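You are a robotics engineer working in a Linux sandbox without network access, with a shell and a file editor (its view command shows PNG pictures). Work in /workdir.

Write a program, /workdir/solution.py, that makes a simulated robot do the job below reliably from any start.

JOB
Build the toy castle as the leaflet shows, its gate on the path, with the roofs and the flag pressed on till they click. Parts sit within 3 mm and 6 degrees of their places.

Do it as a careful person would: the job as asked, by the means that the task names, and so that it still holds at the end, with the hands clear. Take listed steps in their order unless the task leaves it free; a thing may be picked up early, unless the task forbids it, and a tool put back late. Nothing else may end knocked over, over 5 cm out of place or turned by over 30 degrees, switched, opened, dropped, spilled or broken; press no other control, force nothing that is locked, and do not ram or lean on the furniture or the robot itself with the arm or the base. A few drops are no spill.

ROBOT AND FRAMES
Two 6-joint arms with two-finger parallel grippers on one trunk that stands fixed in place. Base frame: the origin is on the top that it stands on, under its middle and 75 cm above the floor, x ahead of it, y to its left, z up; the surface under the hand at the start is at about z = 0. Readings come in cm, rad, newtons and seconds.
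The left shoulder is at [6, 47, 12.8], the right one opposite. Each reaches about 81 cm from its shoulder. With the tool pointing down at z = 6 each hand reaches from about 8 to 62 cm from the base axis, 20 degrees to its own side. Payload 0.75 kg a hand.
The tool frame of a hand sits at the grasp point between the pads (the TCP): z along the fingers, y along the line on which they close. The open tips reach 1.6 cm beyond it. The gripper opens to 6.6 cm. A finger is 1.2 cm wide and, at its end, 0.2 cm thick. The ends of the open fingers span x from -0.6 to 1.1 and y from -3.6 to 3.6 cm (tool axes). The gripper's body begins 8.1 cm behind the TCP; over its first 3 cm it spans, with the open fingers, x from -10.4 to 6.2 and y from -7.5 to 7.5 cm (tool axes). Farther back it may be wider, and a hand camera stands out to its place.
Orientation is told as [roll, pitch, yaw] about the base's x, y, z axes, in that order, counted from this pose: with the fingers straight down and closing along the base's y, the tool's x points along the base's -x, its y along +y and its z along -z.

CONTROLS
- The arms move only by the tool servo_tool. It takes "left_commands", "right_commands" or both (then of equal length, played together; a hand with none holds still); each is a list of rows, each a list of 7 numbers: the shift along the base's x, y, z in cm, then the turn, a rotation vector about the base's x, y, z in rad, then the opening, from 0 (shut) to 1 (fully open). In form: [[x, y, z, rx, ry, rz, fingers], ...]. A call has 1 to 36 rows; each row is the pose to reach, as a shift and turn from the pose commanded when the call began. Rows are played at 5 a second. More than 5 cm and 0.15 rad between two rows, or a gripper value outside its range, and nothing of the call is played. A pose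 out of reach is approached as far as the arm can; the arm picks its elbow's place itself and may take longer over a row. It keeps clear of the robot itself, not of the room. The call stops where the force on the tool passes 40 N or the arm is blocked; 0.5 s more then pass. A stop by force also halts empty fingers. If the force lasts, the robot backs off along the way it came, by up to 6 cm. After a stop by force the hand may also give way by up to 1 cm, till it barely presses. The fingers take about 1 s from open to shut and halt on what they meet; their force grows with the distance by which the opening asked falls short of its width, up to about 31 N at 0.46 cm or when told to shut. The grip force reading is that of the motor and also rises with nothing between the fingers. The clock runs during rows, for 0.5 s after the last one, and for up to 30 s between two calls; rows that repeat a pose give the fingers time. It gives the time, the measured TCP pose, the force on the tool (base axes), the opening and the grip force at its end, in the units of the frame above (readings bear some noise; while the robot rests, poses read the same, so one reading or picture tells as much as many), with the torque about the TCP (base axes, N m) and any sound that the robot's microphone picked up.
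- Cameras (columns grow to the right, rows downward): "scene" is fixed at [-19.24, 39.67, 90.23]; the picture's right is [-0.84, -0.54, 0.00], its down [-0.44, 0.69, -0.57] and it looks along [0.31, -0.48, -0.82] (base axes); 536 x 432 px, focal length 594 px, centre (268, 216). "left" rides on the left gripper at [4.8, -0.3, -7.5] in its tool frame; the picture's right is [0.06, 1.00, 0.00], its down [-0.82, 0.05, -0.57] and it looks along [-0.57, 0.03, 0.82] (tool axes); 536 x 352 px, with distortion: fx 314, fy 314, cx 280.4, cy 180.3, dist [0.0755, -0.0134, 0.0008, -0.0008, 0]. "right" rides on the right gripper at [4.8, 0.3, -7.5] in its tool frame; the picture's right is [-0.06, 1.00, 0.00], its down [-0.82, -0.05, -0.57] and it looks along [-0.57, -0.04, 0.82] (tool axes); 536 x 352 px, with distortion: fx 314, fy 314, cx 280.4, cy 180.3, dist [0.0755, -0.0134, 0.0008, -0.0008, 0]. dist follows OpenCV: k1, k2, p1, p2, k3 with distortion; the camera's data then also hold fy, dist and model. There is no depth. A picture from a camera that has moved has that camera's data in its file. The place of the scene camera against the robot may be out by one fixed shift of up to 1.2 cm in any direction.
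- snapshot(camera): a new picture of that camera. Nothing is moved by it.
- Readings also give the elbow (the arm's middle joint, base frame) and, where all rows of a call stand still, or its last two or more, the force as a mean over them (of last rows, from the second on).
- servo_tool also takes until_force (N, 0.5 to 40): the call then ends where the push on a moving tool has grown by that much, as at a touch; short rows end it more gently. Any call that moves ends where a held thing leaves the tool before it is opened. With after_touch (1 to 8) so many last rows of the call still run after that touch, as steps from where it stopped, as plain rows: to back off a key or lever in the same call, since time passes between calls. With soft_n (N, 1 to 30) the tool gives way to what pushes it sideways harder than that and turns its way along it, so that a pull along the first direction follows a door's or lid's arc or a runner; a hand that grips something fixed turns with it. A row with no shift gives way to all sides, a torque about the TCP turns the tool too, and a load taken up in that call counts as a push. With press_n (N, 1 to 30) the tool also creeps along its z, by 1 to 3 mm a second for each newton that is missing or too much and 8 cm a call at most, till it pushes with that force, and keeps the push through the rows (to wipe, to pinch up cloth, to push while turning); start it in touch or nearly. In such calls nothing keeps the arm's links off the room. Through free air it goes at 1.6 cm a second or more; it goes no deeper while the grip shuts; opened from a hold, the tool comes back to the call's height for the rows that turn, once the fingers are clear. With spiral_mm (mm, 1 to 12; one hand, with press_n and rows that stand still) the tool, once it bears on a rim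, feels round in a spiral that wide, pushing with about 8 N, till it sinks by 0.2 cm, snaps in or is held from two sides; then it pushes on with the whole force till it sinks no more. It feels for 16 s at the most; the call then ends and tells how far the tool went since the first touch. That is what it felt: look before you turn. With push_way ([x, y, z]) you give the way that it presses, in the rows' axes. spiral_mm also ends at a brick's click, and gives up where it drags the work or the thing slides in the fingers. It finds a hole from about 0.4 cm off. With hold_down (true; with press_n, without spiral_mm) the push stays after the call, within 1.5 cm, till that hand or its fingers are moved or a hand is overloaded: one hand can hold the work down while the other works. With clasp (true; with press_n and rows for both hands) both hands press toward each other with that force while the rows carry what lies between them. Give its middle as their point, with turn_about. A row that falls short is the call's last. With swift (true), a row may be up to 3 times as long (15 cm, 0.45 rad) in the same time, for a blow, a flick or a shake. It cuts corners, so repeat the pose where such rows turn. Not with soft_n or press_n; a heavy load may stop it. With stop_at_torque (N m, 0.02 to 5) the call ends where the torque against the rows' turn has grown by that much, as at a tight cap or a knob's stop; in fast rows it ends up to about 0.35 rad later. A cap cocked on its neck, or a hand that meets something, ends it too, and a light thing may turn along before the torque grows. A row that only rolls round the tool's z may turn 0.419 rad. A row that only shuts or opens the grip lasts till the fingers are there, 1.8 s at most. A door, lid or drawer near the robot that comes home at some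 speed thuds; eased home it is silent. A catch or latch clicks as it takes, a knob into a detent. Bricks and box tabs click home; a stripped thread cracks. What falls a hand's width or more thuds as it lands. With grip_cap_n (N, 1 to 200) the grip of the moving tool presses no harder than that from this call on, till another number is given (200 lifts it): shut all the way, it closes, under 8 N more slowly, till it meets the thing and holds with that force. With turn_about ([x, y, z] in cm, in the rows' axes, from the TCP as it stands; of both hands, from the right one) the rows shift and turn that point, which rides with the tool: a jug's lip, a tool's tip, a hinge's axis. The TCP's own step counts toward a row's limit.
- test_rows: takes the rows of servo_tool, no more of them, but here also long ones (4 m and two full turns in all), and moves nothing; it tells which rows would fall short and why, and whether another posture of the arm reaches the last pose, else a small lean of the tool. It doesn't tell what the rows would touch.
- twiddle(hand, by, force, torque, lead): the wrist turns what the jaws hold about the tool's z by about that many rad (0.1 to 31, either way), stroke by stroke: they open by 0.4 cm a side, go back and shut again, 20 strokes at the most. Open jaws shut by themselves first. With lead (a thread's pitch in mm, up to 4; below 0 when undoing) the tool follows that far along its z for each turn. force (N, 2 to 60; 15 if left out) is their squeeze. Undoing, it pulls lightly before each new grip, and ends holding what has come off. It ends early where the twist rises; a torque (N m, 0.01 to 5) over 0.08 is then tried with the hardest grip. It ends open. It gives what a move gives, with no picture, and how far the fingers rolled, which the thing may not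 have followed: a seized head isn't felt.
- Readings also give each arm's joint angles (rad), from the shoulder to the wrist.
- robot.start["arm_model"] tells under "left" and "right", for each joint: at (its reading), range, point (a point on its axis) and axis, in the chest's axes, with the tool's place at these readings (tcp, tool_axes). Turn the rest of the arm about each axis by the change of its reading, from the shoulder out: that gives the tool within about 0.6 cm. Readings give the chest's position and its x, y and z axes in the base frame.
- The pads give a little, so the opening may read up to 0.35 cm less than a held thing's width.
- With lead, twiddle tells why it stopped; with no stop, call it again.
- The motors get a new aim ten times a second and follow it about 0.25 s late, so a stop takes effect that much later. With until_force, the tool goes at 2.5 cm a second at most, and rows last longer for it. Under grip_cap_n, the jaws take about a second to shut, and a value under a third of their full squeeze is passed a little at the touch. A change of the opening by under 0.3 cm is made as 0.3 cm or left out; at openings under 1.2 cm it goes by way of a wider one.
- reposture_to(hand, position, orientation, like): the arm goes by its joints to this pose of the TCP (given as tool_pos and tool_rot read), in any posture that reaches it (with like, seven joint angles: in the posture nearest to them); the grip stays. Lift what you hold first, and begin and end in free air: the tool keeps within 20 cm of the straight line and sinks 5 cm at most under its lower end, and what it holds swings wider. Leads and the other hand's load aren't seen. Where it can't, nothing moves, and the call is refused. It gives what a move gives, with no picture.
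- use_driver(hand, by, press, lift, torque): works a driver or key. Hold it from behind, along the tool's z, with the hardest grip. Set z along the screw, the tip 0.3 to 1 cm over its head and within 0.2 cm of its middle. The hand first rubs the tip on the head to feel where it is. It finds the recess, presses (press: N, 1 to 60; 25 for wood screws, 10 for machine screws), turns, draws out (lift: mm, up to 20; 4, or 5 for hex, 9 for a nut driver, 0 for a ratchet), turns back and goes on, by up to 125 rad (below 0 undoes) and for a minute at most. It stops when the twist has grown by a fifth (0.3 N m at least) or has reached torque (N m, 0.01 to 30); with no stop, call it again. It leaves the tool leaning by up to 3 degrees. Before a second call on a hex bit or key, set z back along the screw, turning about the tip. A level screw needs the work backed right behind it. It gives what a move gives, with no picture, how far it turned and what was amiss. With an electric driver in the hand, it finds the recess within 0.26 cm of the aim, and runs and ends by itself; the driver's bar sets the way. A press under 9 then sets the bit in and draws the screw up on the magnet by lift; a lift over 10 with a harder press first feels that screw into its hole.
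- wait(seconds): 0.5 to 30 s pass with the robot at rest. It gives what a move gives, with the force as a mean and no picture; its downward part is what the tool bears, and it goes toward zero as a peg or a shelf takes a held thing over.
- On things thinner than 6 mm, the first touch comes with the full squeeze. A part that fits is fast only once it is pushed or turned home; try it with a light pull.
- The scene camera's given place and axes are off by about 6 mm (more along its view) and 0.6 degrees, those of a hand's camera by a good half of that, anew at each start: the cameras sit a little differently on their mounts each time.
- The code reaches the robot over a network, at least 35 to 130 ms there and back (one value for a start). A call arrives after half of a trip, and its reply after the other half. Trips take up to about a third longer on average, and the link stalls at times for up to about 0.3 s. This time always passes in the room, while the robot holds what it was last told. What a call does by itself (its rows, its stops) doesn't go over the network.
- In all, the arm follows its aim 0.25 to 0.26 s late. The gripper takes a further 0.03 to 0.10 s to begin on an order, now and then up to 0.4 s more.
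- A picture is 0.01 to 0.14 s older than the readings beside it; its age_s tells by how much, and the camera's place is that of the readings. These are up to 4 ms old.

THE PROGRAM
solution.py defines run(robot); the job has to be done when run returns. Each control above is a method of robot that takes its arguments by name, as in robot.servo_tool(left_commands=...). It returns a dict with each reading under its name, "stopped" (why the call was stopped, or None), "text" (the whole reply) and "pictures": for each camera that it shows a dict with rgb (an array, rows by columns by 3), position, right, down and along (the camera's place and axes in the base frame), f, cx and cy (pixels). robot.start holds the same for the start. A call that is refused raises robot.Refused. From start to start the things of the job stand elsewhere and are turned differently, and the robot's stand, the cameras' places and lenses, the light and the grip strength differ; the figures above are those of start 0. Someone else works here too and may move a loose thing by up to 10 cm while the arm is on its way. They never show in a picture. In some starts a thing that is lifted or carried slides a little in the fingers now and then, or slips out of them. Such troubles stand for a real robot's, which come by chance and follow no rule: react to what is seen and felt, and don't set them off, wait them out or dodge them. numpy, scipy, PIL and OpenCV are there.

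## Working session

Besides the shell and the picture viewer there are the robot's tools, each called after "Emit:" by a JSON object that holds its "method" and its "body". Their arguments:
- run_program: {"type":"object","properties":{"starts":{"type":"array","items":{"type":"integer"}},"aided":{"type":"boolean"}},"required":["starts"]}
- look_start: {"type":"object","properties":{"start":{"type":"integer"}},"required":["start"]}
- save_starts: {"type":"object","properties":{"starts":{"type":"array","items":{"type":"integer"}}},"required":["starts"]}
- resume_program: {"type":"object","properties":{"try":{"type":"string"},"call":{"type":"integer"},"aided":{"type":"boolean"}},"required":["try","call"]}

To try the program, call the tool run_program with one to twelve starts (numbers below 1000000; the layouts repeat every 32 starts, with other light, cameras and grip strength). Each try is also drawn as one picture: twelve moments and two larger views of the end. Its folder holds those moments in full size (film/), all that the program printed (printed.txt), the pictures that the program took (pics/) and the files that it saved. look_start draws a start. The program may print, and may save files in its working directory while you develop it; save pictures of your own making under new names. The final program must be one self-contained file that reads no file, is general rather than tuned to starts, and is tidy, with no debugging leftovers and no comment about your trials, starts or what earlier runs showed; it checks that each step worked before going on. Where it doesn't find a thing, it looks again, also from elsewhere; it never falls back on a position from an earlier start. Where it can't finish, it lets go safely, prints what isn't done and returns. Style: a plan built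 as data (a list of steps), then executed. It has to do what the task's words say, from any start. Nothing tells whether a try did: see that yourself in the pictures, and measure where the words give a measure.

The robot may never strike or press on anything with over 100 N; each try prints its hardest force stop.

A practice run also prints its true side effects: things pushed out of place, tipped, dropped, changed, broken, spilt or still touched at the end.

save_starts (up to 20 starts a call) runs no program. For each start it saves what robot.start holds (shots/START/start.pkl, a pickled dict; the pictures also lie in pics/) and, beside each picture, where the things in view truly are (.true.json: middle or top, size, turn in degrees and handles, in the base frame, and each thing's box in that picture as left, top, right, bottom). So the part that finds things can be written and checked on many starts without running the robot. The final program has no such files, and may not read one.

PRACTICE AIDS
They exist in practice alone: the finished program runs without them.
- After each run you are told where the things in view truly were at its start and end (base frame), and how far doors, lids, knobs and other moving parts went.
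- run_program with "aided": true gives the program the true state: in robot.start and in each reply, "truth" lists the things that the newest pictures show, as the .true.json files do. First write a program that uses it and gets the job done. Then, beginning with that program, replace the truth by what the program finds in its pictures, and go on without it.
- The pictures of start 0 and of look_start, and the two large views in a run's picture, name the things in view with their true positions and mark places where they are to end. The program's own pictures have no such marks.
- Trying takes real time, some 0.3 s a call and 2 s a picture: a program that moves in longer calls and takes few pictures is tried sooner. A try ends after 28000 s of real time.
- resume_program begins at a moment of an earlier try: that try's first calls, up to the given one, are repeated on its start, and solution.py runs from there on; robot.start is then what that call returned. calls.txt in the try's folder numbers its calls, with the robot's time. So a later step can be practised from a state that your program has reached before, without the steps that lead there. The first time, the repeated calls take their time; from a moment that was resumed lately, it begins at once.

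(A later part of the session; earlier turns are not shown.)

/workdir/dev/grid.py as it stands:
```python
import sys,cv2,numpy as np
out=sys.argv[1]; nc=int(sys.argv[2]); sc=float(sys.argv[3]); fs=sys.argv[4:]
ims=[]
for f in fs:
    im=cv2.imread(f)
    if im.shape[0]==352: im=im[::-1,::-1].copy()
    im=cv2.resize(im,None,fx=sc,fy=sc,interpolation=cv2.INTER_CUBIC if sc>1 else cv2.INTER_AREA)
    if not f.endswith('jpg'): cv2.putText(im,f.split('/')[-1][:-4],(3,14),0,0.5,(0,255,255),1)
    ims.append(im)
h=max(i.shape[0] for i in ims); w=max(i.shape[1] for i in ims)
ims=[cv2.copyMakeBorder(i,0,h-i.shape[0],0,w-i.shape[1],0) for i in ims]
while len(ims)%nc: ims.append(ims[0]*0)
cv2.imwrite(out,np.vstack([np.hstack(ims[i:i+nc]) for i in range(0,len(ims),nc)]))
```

```bash
cd /workdir && sed -n 200,420p runs/059_start309/log.txt | grep -v '^  *-\?[0-9.]* *-\?[0-9.]* z' | cut -c1-170; cat src/90_run.py; cat src/70_plan.py
```

```text
   gripped 0.52 0.6 [ 0.26 -0.01 -0.12  0.34 -0.95 -0.56] 32.5
  handover 3.4 [   0.45    0.      4.41   -0.   -165.     -0.  ] [ 38.92   3.94  18.56 -34.62   5.    77.47]
   [28] t478 spot 0.9 0.87 [ 0.01  0.05 -0.1   0.63 -1.28  0.32]
   [29] t481 spot 0.89 0.86 [ 0.06 -0.01 -0.03  0.44 -0.33 -0.15]
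   gripped 0.49 0.6 [-0.05  0.06  0.15 -0.55 -0.07 -0.12] 32.5
  put 0.6 0.0
   [30] t514 watch [0.88 0.71 0.47] [-0.11  0.49  0.01  1.74  0.91  0.05]
   [33] t531 watch [0.86 0.68 0.49] [ 0.04 -0.06  0.01 -0.24  0.02 -0.06]
   [36] t555 watch [0.88 0.62 0.45] [ 0.73 -0.19  0.16 -0.77 -6.09 -0.57]
   blocked at 6.86
   [39] t565 watch [0.91 0.72 0.44] [ 0.1  -0.1  -0.25 -0.55  0.69  0.32]
   [42] t583 watch [0.89 0.75 0.51] [ 0.12 -0.08  0.19 -0.29 -0.44  0.1 ]
   [45] t598 watch [0.89 0.74 0.52] [ 0.01  0.07  0.05  0.15 -0.02 -0.12]
   sunk 0.06 False
   [48] t615 seated left wall 0.78 0.12 [-0.07 -0.1   0.02 -0.09  0.16  0.79]
SAVED 6 t 614.8 cpu 74 things 14
===== right wall pick right 4.9 [ -4.54   0.     4.09 166.3    0.    68.88]
   [50] t625 spot 0.91 0.84 [ 0.06 -0.05  0.01 -0.19 -0.44  0.09]
   [51] t628 spot 0.84 0.82 [ 0.   -0.04 -0.03 -0.36  0.1  -0.04]
   gripped 0.49 0.6 [-0.    0.02  0.12  0.51 -0.68  0.09] 32.9
  handover 3.8 [   0.45    0.      4.41   -0.   -165.     -0.  ] [ 39.34  -5.93  12.67 -17.7   -0.34  93.03]
   [52] t656 spot 0.92 0.85 [-0.17  0.13  0.11  0.55 -0.38 -0.11]
   [53] t659 spot 0.89 0.85 [-0.03 -0.04  0.04 -0.44  0.07  0.24]
   gripped 0.49 0.6 [ 0.01 -0.12 -0.09 -0.19  0.23  0.13] 32.9
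  put 0.1 0.0
   [54] t688 watch [0.86 0.72 0.45] [-0.02  0.2  -0.07  0.77  0.3   0.08]
   [57] t704 watch [0.81 0.7  0.41] [ 0.06  0.07 -0.    0.12 -0.3  -0.04]
   [60] t724 watch [0.87 0.66 0.41] [-0.15 -0.53 -0.06 -2.47  0.32 -0.51]
   sunk -0.07 False
   [63] t742 seated right wall 0.9 0.22 [ 0.17  0.03 -0.05 -0.02  0.92  1.39]
SAVED 7 t 741.7 cpu 86 things 14
===== gate pick right 7.0 [   5.     -0.19    3.98  -12.3  -127.48   -5.94]
   [65] t753 spot 0.91 0.87 [-0.08  0.08  0.    0.53  0.43 -0.71]
   [66] t756 spot 0.9 0.86 [-0.   -0.    0.01 -0.45  0.15  0.3 ]
   gripped 0.49 0.6 [ 0.03  0.09 -0.05 -0.53  0.05  0.04] 32.6
  handover 3.3 [ -1.95   0.     5.6  180.     0.     0.  ] [ 36.56 -11.82  25.46 -10.14 -44.38 -89.9 ]
   [67] t784 spot 0.9 0.85 [ 0.07 -0.06 -0.1   0.21 -0.46  0.15]
   [68] t787 spot 0.89 0.81 [ 0.06 -0.02  0.14 -0.11 -0.   -0.28]
   gripped 1.54 1.6 [ 0.06 -0.13 -0.06  0.09  0.2  -0.28] 32.9
  put 0.0 0.0
   [69] t820 watch [0.9  0.77 0.9 ] [ 0.21 -0.05  0.27 -0.04  0.11  0.25]


def attempt(robot, action, *arguments):
    """Gives what the action gives, or None if it runs into trouble or a reckoning has no solution."""
    try:
        return action(*arguments)
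    except (Trouble, robot.Refused, ValueError) as trouble:
        print("Setback:", trouble)
        return None


def build(robot, builder):
    """Works through the plan; after each setback it looks again and goes on from what it finds."""
    setbacks, most_built = 0, 0
    while setbacks < 11:
        KEEP(builder)  #DEV
        finished = attempt(robot, builder.go_on)
        if finished:
            return
        if len(builder.built) > most_built:
            setbacks, most_built = 0, len(builder.built)
        if finished is None:
            setbacks += 1
            attempt(robot, builder.recover, setbacks % 3 == 0)


def run(robot):
    room = Room(robot)
    finder, done = Finder(room), []
    if attempt(robot, finder.survey) or attempt(robot, finder.survey):
        builder = Builder(finder)
        build(robot, builder)
        done = [step for step in PLAN if step.name in builder.built and step not in builder.flawed]
        for arm in room.arms:
            if arm.held:
                attempt(robot, builder.put_down, arm)
    for arm in room.arms:
        attempt(robot, room.park, arm)
    missing = [step.name for step in PLAN if step not in done]
    print("Not done: " + ", ".join(missing) if missing else "The castle is built.")


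# ---------------------------------------------------------------- the leaflet's steps

@dataclass(eq=False)
class Step:
    """One part to be set in.

    Steps under one number of the leaflet may be taken in any order.
    place is its pose on the base. Each guide names an earlier part that takes it in, the spot of
    the new part that enters there, and how far over its place the new part then is.
    A sunken part sits in a narrow slot, which leaves it no play and little of it in sight.
    """
    number: int
    name: str
    kind: Kind
    place: np.ndarray
    guides: list
    clicks: bool = False
    slides: bool = False
    sunken: bool = False


def socket(bearing, height=0.5):
    """A pose over a socket of the base, facing its middle."""
    return placed(yaw=bearing * DEG) @ placed(SPAN / np.sqrt(3), 0, height, PI)


def side(bearing, height=1.33):
    """A pose between two sockets, its x running anticlockwise."""
    return placed(yaw=bearing * DEG) @ placed(SPAN / 2 / np.sqrt(3), 0, height, PI / 2)


def around(name, height):
    return [(name, (x, 0, 0), height) for x in (-1.5, 1.5)]


def between(first, second, heights):
    return [(first, (-4.6, 0, 0), heights[0]), (second, (4.6, 0, 0), heights[1])]


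PLAN = [
    Step(2, "tall tower", TALL_TOWER, socket(90), around("base", 0.83)),
    Step(2, "left tower", SHORT_TOWER, socket(210), around("base", 0.83)),
    Step(2, "right tower", SHORT_TOWER, socket(330), around("base", 0.83)),
    Step(3, "left wall", WALL, side(150), between("tall tower", "left tower", (9.57, 6.97)), slides=True),
    Step(3, "right wall", WALL, side(30), between("right tower", "tall tower", (6.97, 9.57)), slides=True),
    Step(4, "gate", GATE, side(270), between("left tower", "right tower", (6.97, 6.97)), slides=True),
    Step(5, "portcullis", PORTCULLIS, side(270), around("gate", 5.8), slides=True, sunken=True),
    Step(6, "left roof", DARK_ROOF, socket(210, 7.7), around("left tower", 0.6), clicks=True),
    Step(6, "right roof", DARK_ROOF, socket(330, 7.7), around("right tower", 0.6), clicks=True),
    Step(6, "red roof", RED_ROOF, socket(90, 10.3), around("tall tower", 0.6), clicks=True),
    Step(7, "flag", FLAG, socket(90, 14.5), [("red roof", (0, 0, 0), 0.7)], clicks=True),
]
```

View /workdir/runs/059_start309/film.png

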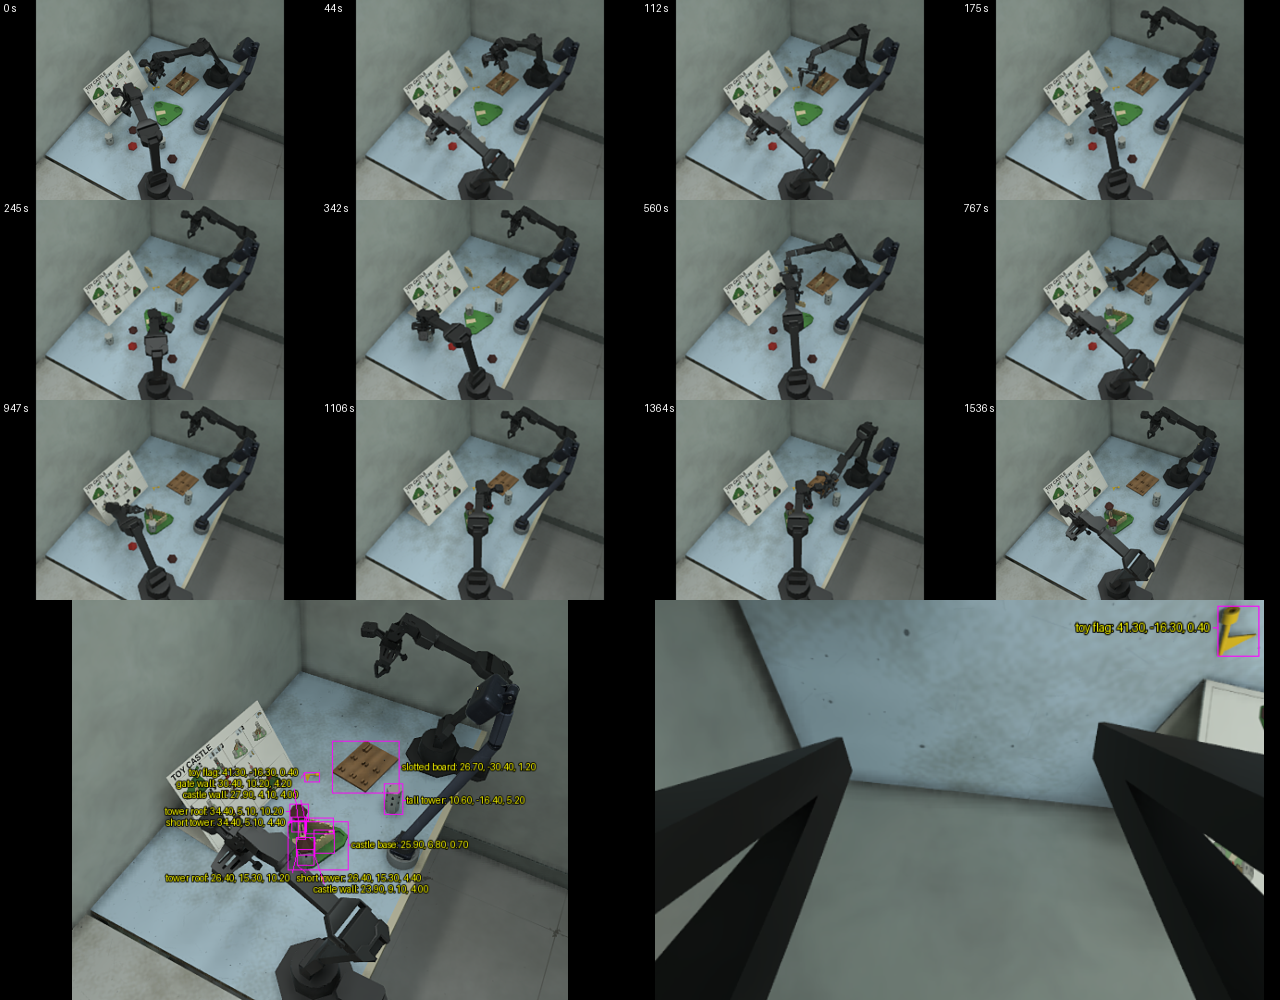

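```bash
cd /workdir && cat src/78_finder.py
```

```text
# ---------------------------------------------------------------- recognising things

WIDE_FIT = (6, 4, 3, 2, 1.4, 1, 0.7)
SURE, FAIR = 0.78, 0.55
LOOSE_PARTS = [[BOARD], [TALL_TOWER, SHORT_TOWER, SHORT_TOWER], [RED_ROOF], [DARK_ROOF, DARK_ROOF],
               [WALL, WALL, GATE], [PORTCULLIS], [FLAG]]


def resting(thing, shift=0.5, lift=0.15, tilt=0.02):
    """How well the pose of a thing is known that rests on something level."""
    middle = apply(thing.pose, thing.shape.solid.middle)
    return trust((shift, shift, lift), (tilt, tilt, 0.15), shifted(thing.pose, -middle))


def merit(views, thing, things):
    """How well a thing's edges and colour agree with the views, from 0 to 1."""
    (cover, _), = seek(views, thing.shape, [thing.pose], np.zeros((1, 3)), [t for t in things if t is not thing], 0.1)
    hits, count = sum(view.agreement(thing, things) for view in views)
    return np.sqrt(cover * hits / (count + 10))


def turn_right(views, thing, things, keep=0.0):
    """Of the turns in which the thing looks alike, gives it the one that agrees best; tells by what lead.

    The turn that it has starts with a lead of keep.
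    """
    local, scores = thing.local, []
    for alike in thing.kind.alike:
        thing.local = local @ alike
        edges = sum(view.agreement(thing, things) for view in views) @ (1.0, -0.7)
        marks = sum(np.clip(view.darkness(thing, things) - 0.25, -0.2, 0.2).sum() for view in views)
        scores.append(edges + 25 * marks + keep * (not scores))
    thing.local = local @ thing.kind.alike[np.argmax(scores)]
    return np.diff(sorted([-np.inf] + scores))[-1]


@dataclass(order=True)
class Find:
    """A thing as it was recognised, with its merit and its lead over the turns that look alike."""
    merit: float = 0.0
    lead: float = np.inf
    thing: Thing = field(default=None, compare=False)


def settle(views, thing, things, spreads, blurs=WIDE_FIT, turning=True):
    """Lays a resting thing on the edges of the views."""
    pairs, hands = [(view, thing) for view in views], {view.hand: view.hand.local for view in views}
    loose, lead = {hand: trust(0.1, 0.003) for hand in hands}, np.inf
    fit(pairs, {thing: resting(thing, *spreads), **loose}, things, blurs)
    if turning and len(thing.kind.alike) > 1:
        lead = turn_right(views, thing, things)
        fit(pairs, {thing: resting(thing, *spreads), **loose}, things, (2, 1))
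    found = Find(merit(views, thing, things), lead, thing)
    for hand, local in hands.items():
        hand.local = local
    return found


def unsink(thing, things):
    """Lifts a thing that seems to have sunk a little into the table or a stand."""
    floors = [(TABLE, np.eye(4))] + [(t.shape.bulk, t.pose) for t in things if t.kind in (BASE, BOARD)]
    poses = np.array([shifted(thing.pose, height * Z) for height in np.arange(0, 0.55, 0.05)])
    thing.put(poses[np.argmax(clearance([(thing.shape.cloud, poses)], floors, 0.1) > -0.03)])


def recognise(views, kind, poses, step, things, free=(0.15, 0.02), turning=True):
    """The thing of this kind that suits the views best, sought up to ten steps away from these poses."""
    best = Find()
    for cover, T in seek(views, kind.shape, poses, lattice(10 * step, step), things, step / 2)[:3] if views else ():
        if cover > 0.3 and best.merit < 0.82:
            blurs = (10, 8) * (step > 0.5) + WIDE_FIT
            best = max(best, settle(views, Thing(kind, T), things, (step + 0.3, *free), blurs, turning))
    return best


def rival(views, thing, things):
    """The best find at a thing's place among the other kinds of its colour."""
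    others = [other for other in things if other is not thing]
    kinds = dict.fromkeys(kind for kinds in LOOSE_PARTS if thing.kind in kinds
                          for kind in kinds if kind is not thing.kind)
    middle = apply(thing.pose, thing.shape.solid.middle)
    finds = [Find()]
    for kind in kinds:
        lowest = [shape.solid.lowest(thing.pose) for shape in (thing.shape, kind.shape)]
        way = (middle - apply(thing.pose, kind.shape.solid.middle)) * (1, 1, 0) + (lowest[0] - lowest[1]) * Z
        finds.append(recognise(views, kind, [shifted(thing.pose, way)], 0.2, others))
    return max(finds)


# ---------------------------------------------------------------- looking over the table

FLOORS = ("table", "brown", "green")


def slab(height):
    return [(Solid([box(-80, 120, -120, 120, -5, height)]), np.eye(4))]


class Finder:
    """Looks over the table and finds the things on it."""

    def __init__(self, room):
        self.room, self.views, self.merits = room, [], {}

    # -- looking

    def look(self, arm, q):
        """Takes a picture at these joint angles, or from as near to them as the arm gets."""
        try:
            if not self.room.other(arm).held:
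                self.room.park(self.room.other(arm))
            self.room.travel(arm, q)
        except Trouble as trouble:
            print("Looking from elsewhere:", trouble)
        self.views.append(self.room.look(arm))
        return self.views[-1]

    def screens(self):
        return [(thing.shape.bulk, thing.pose) for thing in self.room.things if thing.shape.hides]

    def best_views(self, point, count=4):
        """The views that show this point of the table best."""
        scores = [view.coverage(point[None] * (1, 1, 0), self.screens(), 28)[0] for view in self.views]
        return [self.views[k] for k in np.argsort(scores)[::-1][:count] if scores[k] > max(0.004, 0.03 * max(scores))]

    def sweep(self, enough=0.4):
        """Looks where the table has been seen least; tells whether there was such a place."""
        points = self.room.floor(4.0)
        points, screens = points[self.room.usable_floor(points)], self.screens()
        for solid, T in screens:
            points = points[solid.distance(apply(inv(T), points)) > 2]
        wishes = np.ones(len(points))
        for view in self.views:
            wishes *= 1 - 0.8 * view.coverage(points, screens, 55)
        gaze = self.room.widest_gaze(points, wishes ** 2, 36, 50) if (wishes > enough).sum() > 8 else None
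        if gaze:
            self.look(*gaze)
        return bool(gaze)

    def look_at(self, points, near, far, arms=None):
        """Takes a picture with as many of these points in it as can be; tells whether it could."""
        gaze = self.room.widest_gaze(points, np.ones(len(points)), near, far, arms)
        return bool(gaze and self.look(*gaze))

    def look_closer(self, point):
        return self.look_at(point[None], 20, 30) or self.look_at(point[None], 30, 45)

    def look_round(self, points):
        """Pictures of these points of the castle from three sides, taken with both hands empty."""
        room, views = self.room, []
        middle = points.mean(axis=0)
        for arm in room.arms:
            arm.open_wide()
        for bearing in yaw_of(room.base.pose) + np.array([-90, 30, 150]) * DEG:
            eyes = []
            for arm in room.arms:
                poses = room.gazes(arm, middle, 22, 34, 1.1, 400)
                q, good = room.usable(arm, poses, room.obstacles(arm, alone=True), MARGIN + 0.5)
                sides = unit((poses @ arm.eye)[:, :3, 3] - middle) @ (np.cos(bearing), np.sin(bearing), 0.6)
                eyes += [(sides[k] - np.abs(q[k] - arm.q).max() / 20, arm, q[k])
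                         for k in np.flatnonzero(good & (np.abs(q[:, 3]) < 1.3))]
            if eyes:
                views.append(self.look(*max(eyes, key=lambda entry: entry[0])[1:]))
        return views

    # -- finding

    def lead(self, shape, duds=()):
        """The spot of the table at which the views agree best on a patch of a shape's colour that is not explained."""
        points = self.room.floor(0.5) + Z
        known = [(t.shape.solid, t.pose) for t in self.room.things if t.shape.colour == shape.colour]
        known += [(t.shape.bulk, t.pose) for t in self.room.things if t.kind is LEAFLET]
        known += [(PATH, t.pose) for t in self.room.things if t.kind is BASE and shape.colour == "tan"]
        votes, voters = np.zeros((2, *points.shape[:2]))
        for view in self.views:
            unknown = view.valid & ~cv2.dilate(view.covered(known + view.screens), np.ones((11, 11), np.uint8))
            patches = cv2.medianBlur(view.tinted(shape.colour), 5) & unknown
            away = cv2.distanceTransform(1 - patches, cv2.DIST_L2, 3)
            seen = apply(inv(view.camera.pose), points)
            at = view.lens.indices(view.lens.project(seen))[::-1]
            weight = unknown[at] * (seen[..., 2] > 5) / (1 + (seen ** 2).sum(-1) / 1000)
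            yes = away[at] * seen[..., 2] < 0.6 * view.lens.f
            no = ~yes & (view.tinted(*FLOORS)[at] > 0)
            votes, voters = votes + weight * (yes - 1.5 * no), voters + weight * (yes | no)
        votes = np.maximum(votes, 0) / (voters + 0.5) * self.room.usable_floor(points)
        votes = cv2.GaussianBlur(votes, (0, 0), shape.solid.radius * 0.7)
        for dud in duds:
            votes[np.linalg.norm(points - dud, axis=-1) < shape.solid.radius + 1] = 0
        return points.reshape(-1, 3)[votes.argmax()] * (1, 1, 0) if votes.max() > 0.04 else None

    def identify(self, kinds, point):
        """The thing of one of these kinds that lies about this point of the table."""
        views, things, best = self.best_views(point), self.room.things, Find()
        step = 0.3 if kinds[0].shape.solid.radius < 8 else 0.6
        floors = [0.0] + [height for t in things for kind, height in ((BOARD, 0.9), (BASE, 1.33))
                          if t.kind is kind and step < 0.5 and t.distance(point) < 3]
        for way, kind, height in itertools.product(range(3), dict.fromkeys(kinds), floors):
            if way < len(kind.rests) and best.merit < (0.82 if way else 1):
                poses = [shifted(T, point + height * Z) for T in kind.rests[way]]
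                free = (0.6, 0.2) if len(floors) > 1 or kind is FLAG else (0.15, 0.02)
                best = max(best, recognise(views, kind, poses, step, things, free))
        return max(best, rival(views, best.thing, things)) if best.thing else best

    def examine(self, point, guess):
        """Makes a guess about this point of the table, and again after closer looks while it is not sure."""
        found = guess()
        for looks in range(3):
            if found.merit > SURE - 0.07 * looks and found.lead > 20 and len(self.best_views(point)) > 1:
                break
            self.look_closer(point)
            found = guess()
            if found.merit < 0.35:
                break
        NOTE(self, point, found)  #DEV
        if found.merit > FAIR:
            unsink(found.thing, self.room.things)
            self.room.things.append(found.thing)
            self.merits[found.thing] = found.merit
            return found.thing
        return None

    def lacking(self, kinds):
        """Those of these kinds of which fewer things are known than are listed."""
        return [kind for kind in kinds if len(self.room.all_of(kind)) < kinds.count(kind)]

    def find_in_slots(self, kinds):
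        """Finds the parts that stand in the board."""
        room = self.room
        for board, kind in itertools.product(room.all_of(BOARD), SLOTS):
            for T in board.pose @ np.array(SLOTS[kind]):
                if kind in self.lacking(kinds) and not any(gap(thing.pose, T)[0] < 2 for thing in room.all_of(kind)):
                    point = T[:3, 3] * (1, 1, 0)
                    part = self.examine(point, lambda: recognise(
                        self.best_views(point), kind, [T], 0.12, room.things, (0.1, 0.03), False))
                    if part:
                        part.put(part.pose, board)

    def find(self, kinds):
        """Finds a thing for each of these kinds of one colour. Of one too many, the least sure is struck off."""
        room, duds = self.room, []
        self.find_in_slots(kinds)
        for _ in range(16):
            point = self.lead(kinds[0].shape, duds) if self.lacking(kinds) else None
            if point is not None:
                def guess():
                    anew = self.lead(kinds[0].shape, duds)
                    near = anew is not None and np.linalg.norm(anew - point) < 7
                    return self.identify(kinds, anew if near else point)
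                new = self.examine(point, guess)
                if new and len(room.all_of(new.kind)) > kinds.count(new.kind):
                    room.forget(min((t for t in room.all_of(new.kind) if t.parent is None), key=self.merits.get))
                if new not in room.things:
                    duds.append(point)
            elif not (self.lacking(kinds) and self.sweep(0.1)):
                break

    def find_missing(self):
        for kinds in LOOSE_PARTS:
            self.find(kinds)

    def review(self, point):
        """Looks anew about this point, where something has changed, and finds again whatever has moved."""
        room, self.views = self.room, []
        for arm in room.arms:
            if not arm.held:
                room.rise(arm, slab(11))
        room.unseen = slab(11)
        try:
            for spread, near, far in ((12, 36, 48), (8, 28, 40)):
                self.look_at(point * (1, 1, 0) + lattice(spread, spread / 3), near, far)
            for thing in sorted(room.things, key=lambda thing: len(thing.lineage())):
                if thing.parent in [None] + room.all_of(BOARD) and thing in room.things and thing.kind is not LEAFLET:
                    self.confirm(thing)
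            self.find_missing()
        finally:
            room.unseen = []

    def confirm(self, thing):
        """Forgets a part that is not where it was, and follows the base or the board if it has moved."""
        room = self.room
        views = [view for view in self.views if view.agreement(thing, room.things)[1] > 40]
        if views and thing.kind in (BASE, BOARD):
            self.follow_stand(thing, views)
        elif views and seek(views, thing.shape, [thing.pose], lattice(1.2, 0.3), room.but(thing), 0.2)[0][0] < 0.45:
            print("  forget", thing.kind.name, seek(views, thing.shape, [thing.pose], lattice(1.2, 0.3), room.but(thing), 0.2)[0][0])  #DEV
            room.forget(thing)

    def follow_stand(self, stand, views):
        """Finds the base or the board again, with what stands on it."""
        room, before, things = self.room, stand.pose, self.room.things
        group = [thing for thing in things if stand in thing.lineage()]

        def refit(found):
            yaw, period = yaw_of(before), 2 * PI / len(stand.kind.alike)
            starts = [{stand: placed(*T[:2, 3], 0, yaw + wrap(yaw_of(T) - yaw, period))}
                      for T in (one.thing.pose for one in found if one.thing)]
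            fit_from(starts, views, group, lambda: {stand: resting(stand, 0.6, 0.05, 0.002)}, things, WIDE_FIT)
            print("  stand", stand.kind.name, round(edge_share(views, group, things), 2), six(inv(before) @ stand.pose))  #DEV
            return edge_share(views, group, things) > 0.5

        if not refit([recognise(views, stand.kind, [before], 0.2, room.but(stand), turning=False)]):
            self.look_closer(before[:3, 3] * (1, 1, 0))
            room.forget(stand)
            spot, views = self.lead(stand.shape), self.views
            found = [] if spot is None else [self.identify([stand.kind], spot)]
            if refit(found) or stand.kind is BASE:
                room.things = things

    # -- the first survey

    def glance(self, arm):
        """A look over the middle of the table, which also tells the table's colour."""
        points = self.room.floor(2.0)
        points = points[self.room.usable_floor(points) & (points[..., 0] < 38)]
        wishes = 1 / (1 + (np.linalg.norm(points - (25, 0, 0), axis=1) / 12) ** 4)
        gaze = self.room.widest_gaze(points, wishes, 42, 55, [arm])
        if gaze is None:
            raise Trouble("no place to look over the table from")
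        view = self.look(*gaze)
        arm.white = np.median(view.lens.pick(view.smooth, view.pixels(points[view.unhidden(points, [])])), axis=0) + 1
        return view

    def find_base(self):
        room = self.room
        for arm in room.arms * 3:
            view = self.glance(arm)
            self.views = [view]
            point = self.lead(BASE.shape)
            if point is not None and not room.things:
                poses = [shifted(T, point) for T in BASE.rests[0]]
                found = recognise([view], BASE, poses, 0.6, [], (2.0, 0.1))
                NOTE(self, point, found)  #DEV
                room.things = [found.thing] if found.merit > FAIR + 0.1 else []
            if room.things and all(one.white is not None for one in room.arms):
                room.base, self.views = room.things[0], []
                return
        raise Trouble("the base is nowhere to be seen")

    def calibrate_on_base(self, sightings, near, far, count):
        """Takes each arm through postures in which it sees the base, and calibrates it by them."""
        room, base = self.room, self.room.base
        for arm in room.arms:
            wanted = count + sum(s.arm is arm for s in sightings)
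            for q in [q for _ in range(2) for q in room.telling_postures(arm, base.pose[:3, 3], near, far, count)]:
                if sum(s.arm is arm for s in sightings) < wanted:
                    view = self.look(arm, q)
                    poses = [base.pose @ placed(yaw=yaw) for yaw in np.arange(-2, 3) * 0.07]
                    seen = Thing(BASE, seek([view], BASE.shape, poses, lattice(10, 0.6), [], 0.3)[0][1])
                    weight = fit([(view, seen)], {seen: trust(2, 0.1)}, (), (10, 8) + WIDE_FIT)
                    print("   sighting", arm.side, round(merit([view], seen, ()), 2), six(inv(base.pose) @ seen.pose))  #DEV
                    if merit([view], seen, ()) > FAIR + 0.1:
                        sightings.append(Sighting(arm, view.q, inv(view.camera.pose) @ seen.pose, weight))
                        calibrate(room.arms, base, sightings)
            if sum(s.arm is arm for s in sightings) < wanted - 1:
                raise Trouble(f"the {arm.side} camera does not find the base")
        for view in self.views:
            view.renew()

    def find_leaflet(self):
        """Finds the leaflet at the back, then tries it along its line, as its print may pass for its ends."""
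        for _ in range(3):
            for arm in self.room.arms:
                self.look_at(lattice(24, 4) * (0.2, 1, 0) + (46, -4 - 14 * arm.chain.inward, 3), 42, 58, [arm])
            poses = [[placed(55, y, 0, yaw - PI / 2) for yaw in np.arange(-5, 6) * 0.08] for y in (-24, -8, 8, 24)]
            found = max(recognise(self.views, LEAFLET, some, 1.3, []) for some in poses)
            if found.thing:
                tries = [Thing(LEAFLET, found.thing.pose @ pose(by * X)) for by in range(-24, 25, 2)]
                found = max(settle(self.views, thing, [], (1.5, 0.15, 0.02)) for thing in tries)
            if found.merit > FAIR:
                NOTE(self, found.thing.pose[:3, 3], found)  #DEV
                return self.room.things.append(found.thing)
        raise Trouble("the leaflet is nowhere to be seen")

    def find_edges(self):
        """Finds how far the table has been seen to reach."""
        xs, ys = np.arange(20.0, 85), np.arange(-85.0, 85)
        points = np.stack(np.broadcast_arrays(xs[:, None], ys, 0.0), axis=-1).reshape(-1, 3)
        votes = sum(view.unhidden(points, self.screens()) * (
            view.lens.pick(view.tinted("table") & ~view.tinted("grey", "black"), view.pixels(points)) - 0.5)
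            for view in self.views).reshape(len(xs), len(ys))
        rows, columns = np.sign(votes[:, np.abs(ys) < 54]).sum(1) > 8, np.sign(votes[xs < 58]).sum(0) > 4
        self.room.bound(xs[(xs > 59) & ~rows].min(initial=80) - 1.5, ys[(ys < -57) & ~columns].max(initial=-80) + 1.5,
                        ys[(ys > 54) & ~columns].min(initial=80) - 1)

    def survey(self):
        """Calibrates the arms and finds all things, keeping the hands above whatever has not been seen yet."""
        room, sightings = self.room, []
        for arm in room.arms:
            arm.jaws(WIDEST)
            if arm.hand.pose[2, 3] < 27:
                arm.follow([arm.q - (0, 0.3, 0, 0, 0, 0)])
        room.things, room.unseen = [], slab(27)
        self.find_base()
        self.calibrate_on_base(sightings, 40, 50, 3)
        self.find_leaflet()
        room.unseen = slab(11)
        self.calibrate_on_base(sightings, 24, 32, 5)
        turn_right(self.views, room.base, room.things)
        for _ in range(6):
            self.find_edges()
            if not self.sweep():
                break
        self.find_missing()
        room.unseen = []
        return True
```

```bash
cd /workdir && ls runs/059_start309/film; R=runs/059_start309; python3 dev/grid.py /tmp/g.png 3 0.9 $R/im005.jpg $R/im006.jpg $R/im007.jpg $R/im009.jpg $R/im010.jpg $R/im011.jpg $R/im012.jpg $R/im013.jpg $R/im014.jpg; cat $R/printed.txt | tail -30 | cut -c1-200; ls $R/pics | wc -l; grep -n "" $R/calls.txt | sed -n '95,200p' | cut -c1-120
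```

```text
00_0s.png
01_44s.png
02_112s.png
03_175s.png
04_245s.png
05_342s.png
06_560s.png
07_767s.png
08_947s.png
09_1106s.png
10_1364s.png
11_1536s.png
404
95:95 191.9 s servo_tool
96:96 192.0 s snapshot
97:97 196.6 s servo_tool
98:98 196.6 s snapshot
99:99 196.7 s snapshot
100:100 198.7 s servo_tool
101:101 199.5 s servo_tool
102:102 200.2 s servo_tool
103:103 201.0 s servo_tool
104:104 201.8 s servo_tool
105:105 202.5 s servo_tool
106:106 203.3 s servo_tool
107:107 204.1 s servo_tool
108:108 204.8 s servo_tool
109:109 205.6 s servo_tool
110:110 206.4 s servo_tool
111:111 207.1 s servo_tool
112:112 207.9 s servo_tool
113:113 208.7 s servo_tool
114:114 209.4 s servo_tool
115:115 210.2 s servo_tool
116:116 210.9 s servo_tool
117:117 211.7 s servo_tool
118:118 212.5 s servo_tool
119:119 213.2 s servo_tool
120:120 214.0 s servo_tool
121:121 214.8 s servo_tool
122:122 215.6 s servo_tool
123:123 216.3 s servo_tool
124:124 217.1 s servo_tool
125:125 217.9 s servo_tool
126:126 218.7 s servo_tool
127:127 219.4 s servo_tool
128:128 220.2 s servo_tool
129:129 220.9 s servo_tool
130:130 221.7 s servo_tool
131:131 223.9 s servo_tool
132:132 225.5 s servo_tool
133:133 225.6 s snapshot
134:134 225.7 s snapshot
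135:135 232.4 s servo_tool
136:136 233.8 s servo_tool
137:137 240.4 s servo_tool
138:138 240.4 s snapshot
139:139 242.2 s servo_tool
140:140 243.3 s servo_tool
141:141 243.4 s snapshot
142:142 244.9 s servo_tool
143:143 245.6 s servo_tool
144:144 246.4 s servo_tool
145:145 247.2 s servo_tool
146:146 248.0 s servo_tool
147:147 248.9 s servo_tool
148:148 249.7 s servo_tool
149:149 250.4 s servo_tool
150:150 251.2 s servo_tool
151:151 252.0 s servo_tool
152:152 252.7 s servo_tool
153:153 254.3 s servo_tool
154:154 255.9 s servo_tool
155:155 261.1 s servo_tool
156:156 265.4 s servo_tool
157:157 265.4 s snapshot
158:158 269.1 s servo_tool
159:159 269.2 s snapshot
160:160 269.3 s snapshot
161:161 271.9 s servo_tool
162:162 273.5 s servo_tool
163:163 274.6 s servo_tool
164:164 275.8 s servo_tool
165:165 282.1 s servo_tool
166:166 282.2 s snapshot
167:167 284.7 s servo_tool
168:168 284.7 s snapshot
169:169 286.5 s servo_tool
170:170 286.5 s snapshot
171:171 288.7 s servo_tool
172:172 291.0 s servo_tool
173:173 291.2 s snapshot
174:174 295.9 s servo_tool
175:175 295.9 s snapshot
176:176 296.0 s snapshot
177:177 298.3 s servo_tool
178:178 299.1 s servo_tool
179:179 299.8 s servo_tool
180:180 300.6 s servo_tool
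181:181 301.3 s servo_tool
182:182 302.1 s servo_tool
183:183 302.9 s servo_tool
184:184 303.6 s servo_tool
185:185 304.4 s servo_tool
186:186 305.1 s servo_tool
187:187 305.9 s servo_tool
188:188 306.7 s servo_tool
189:189 307.4 s servo_tool
190:190 308.2 s servo_tool
191:191 309.0 s servo_tool
192:192 309.8 s servo_tool
193:193 310.5 s servo_tool
194:194 311.3 s servo_tool
195:195 312.1 s servo_tool
196:196 312.9 s servo_tool
197:197 314.2 s servo_tool
198:198 315.8 s servo_tool
199:199 315.8 s snapshot
200:200 315.9 s snapshot
```

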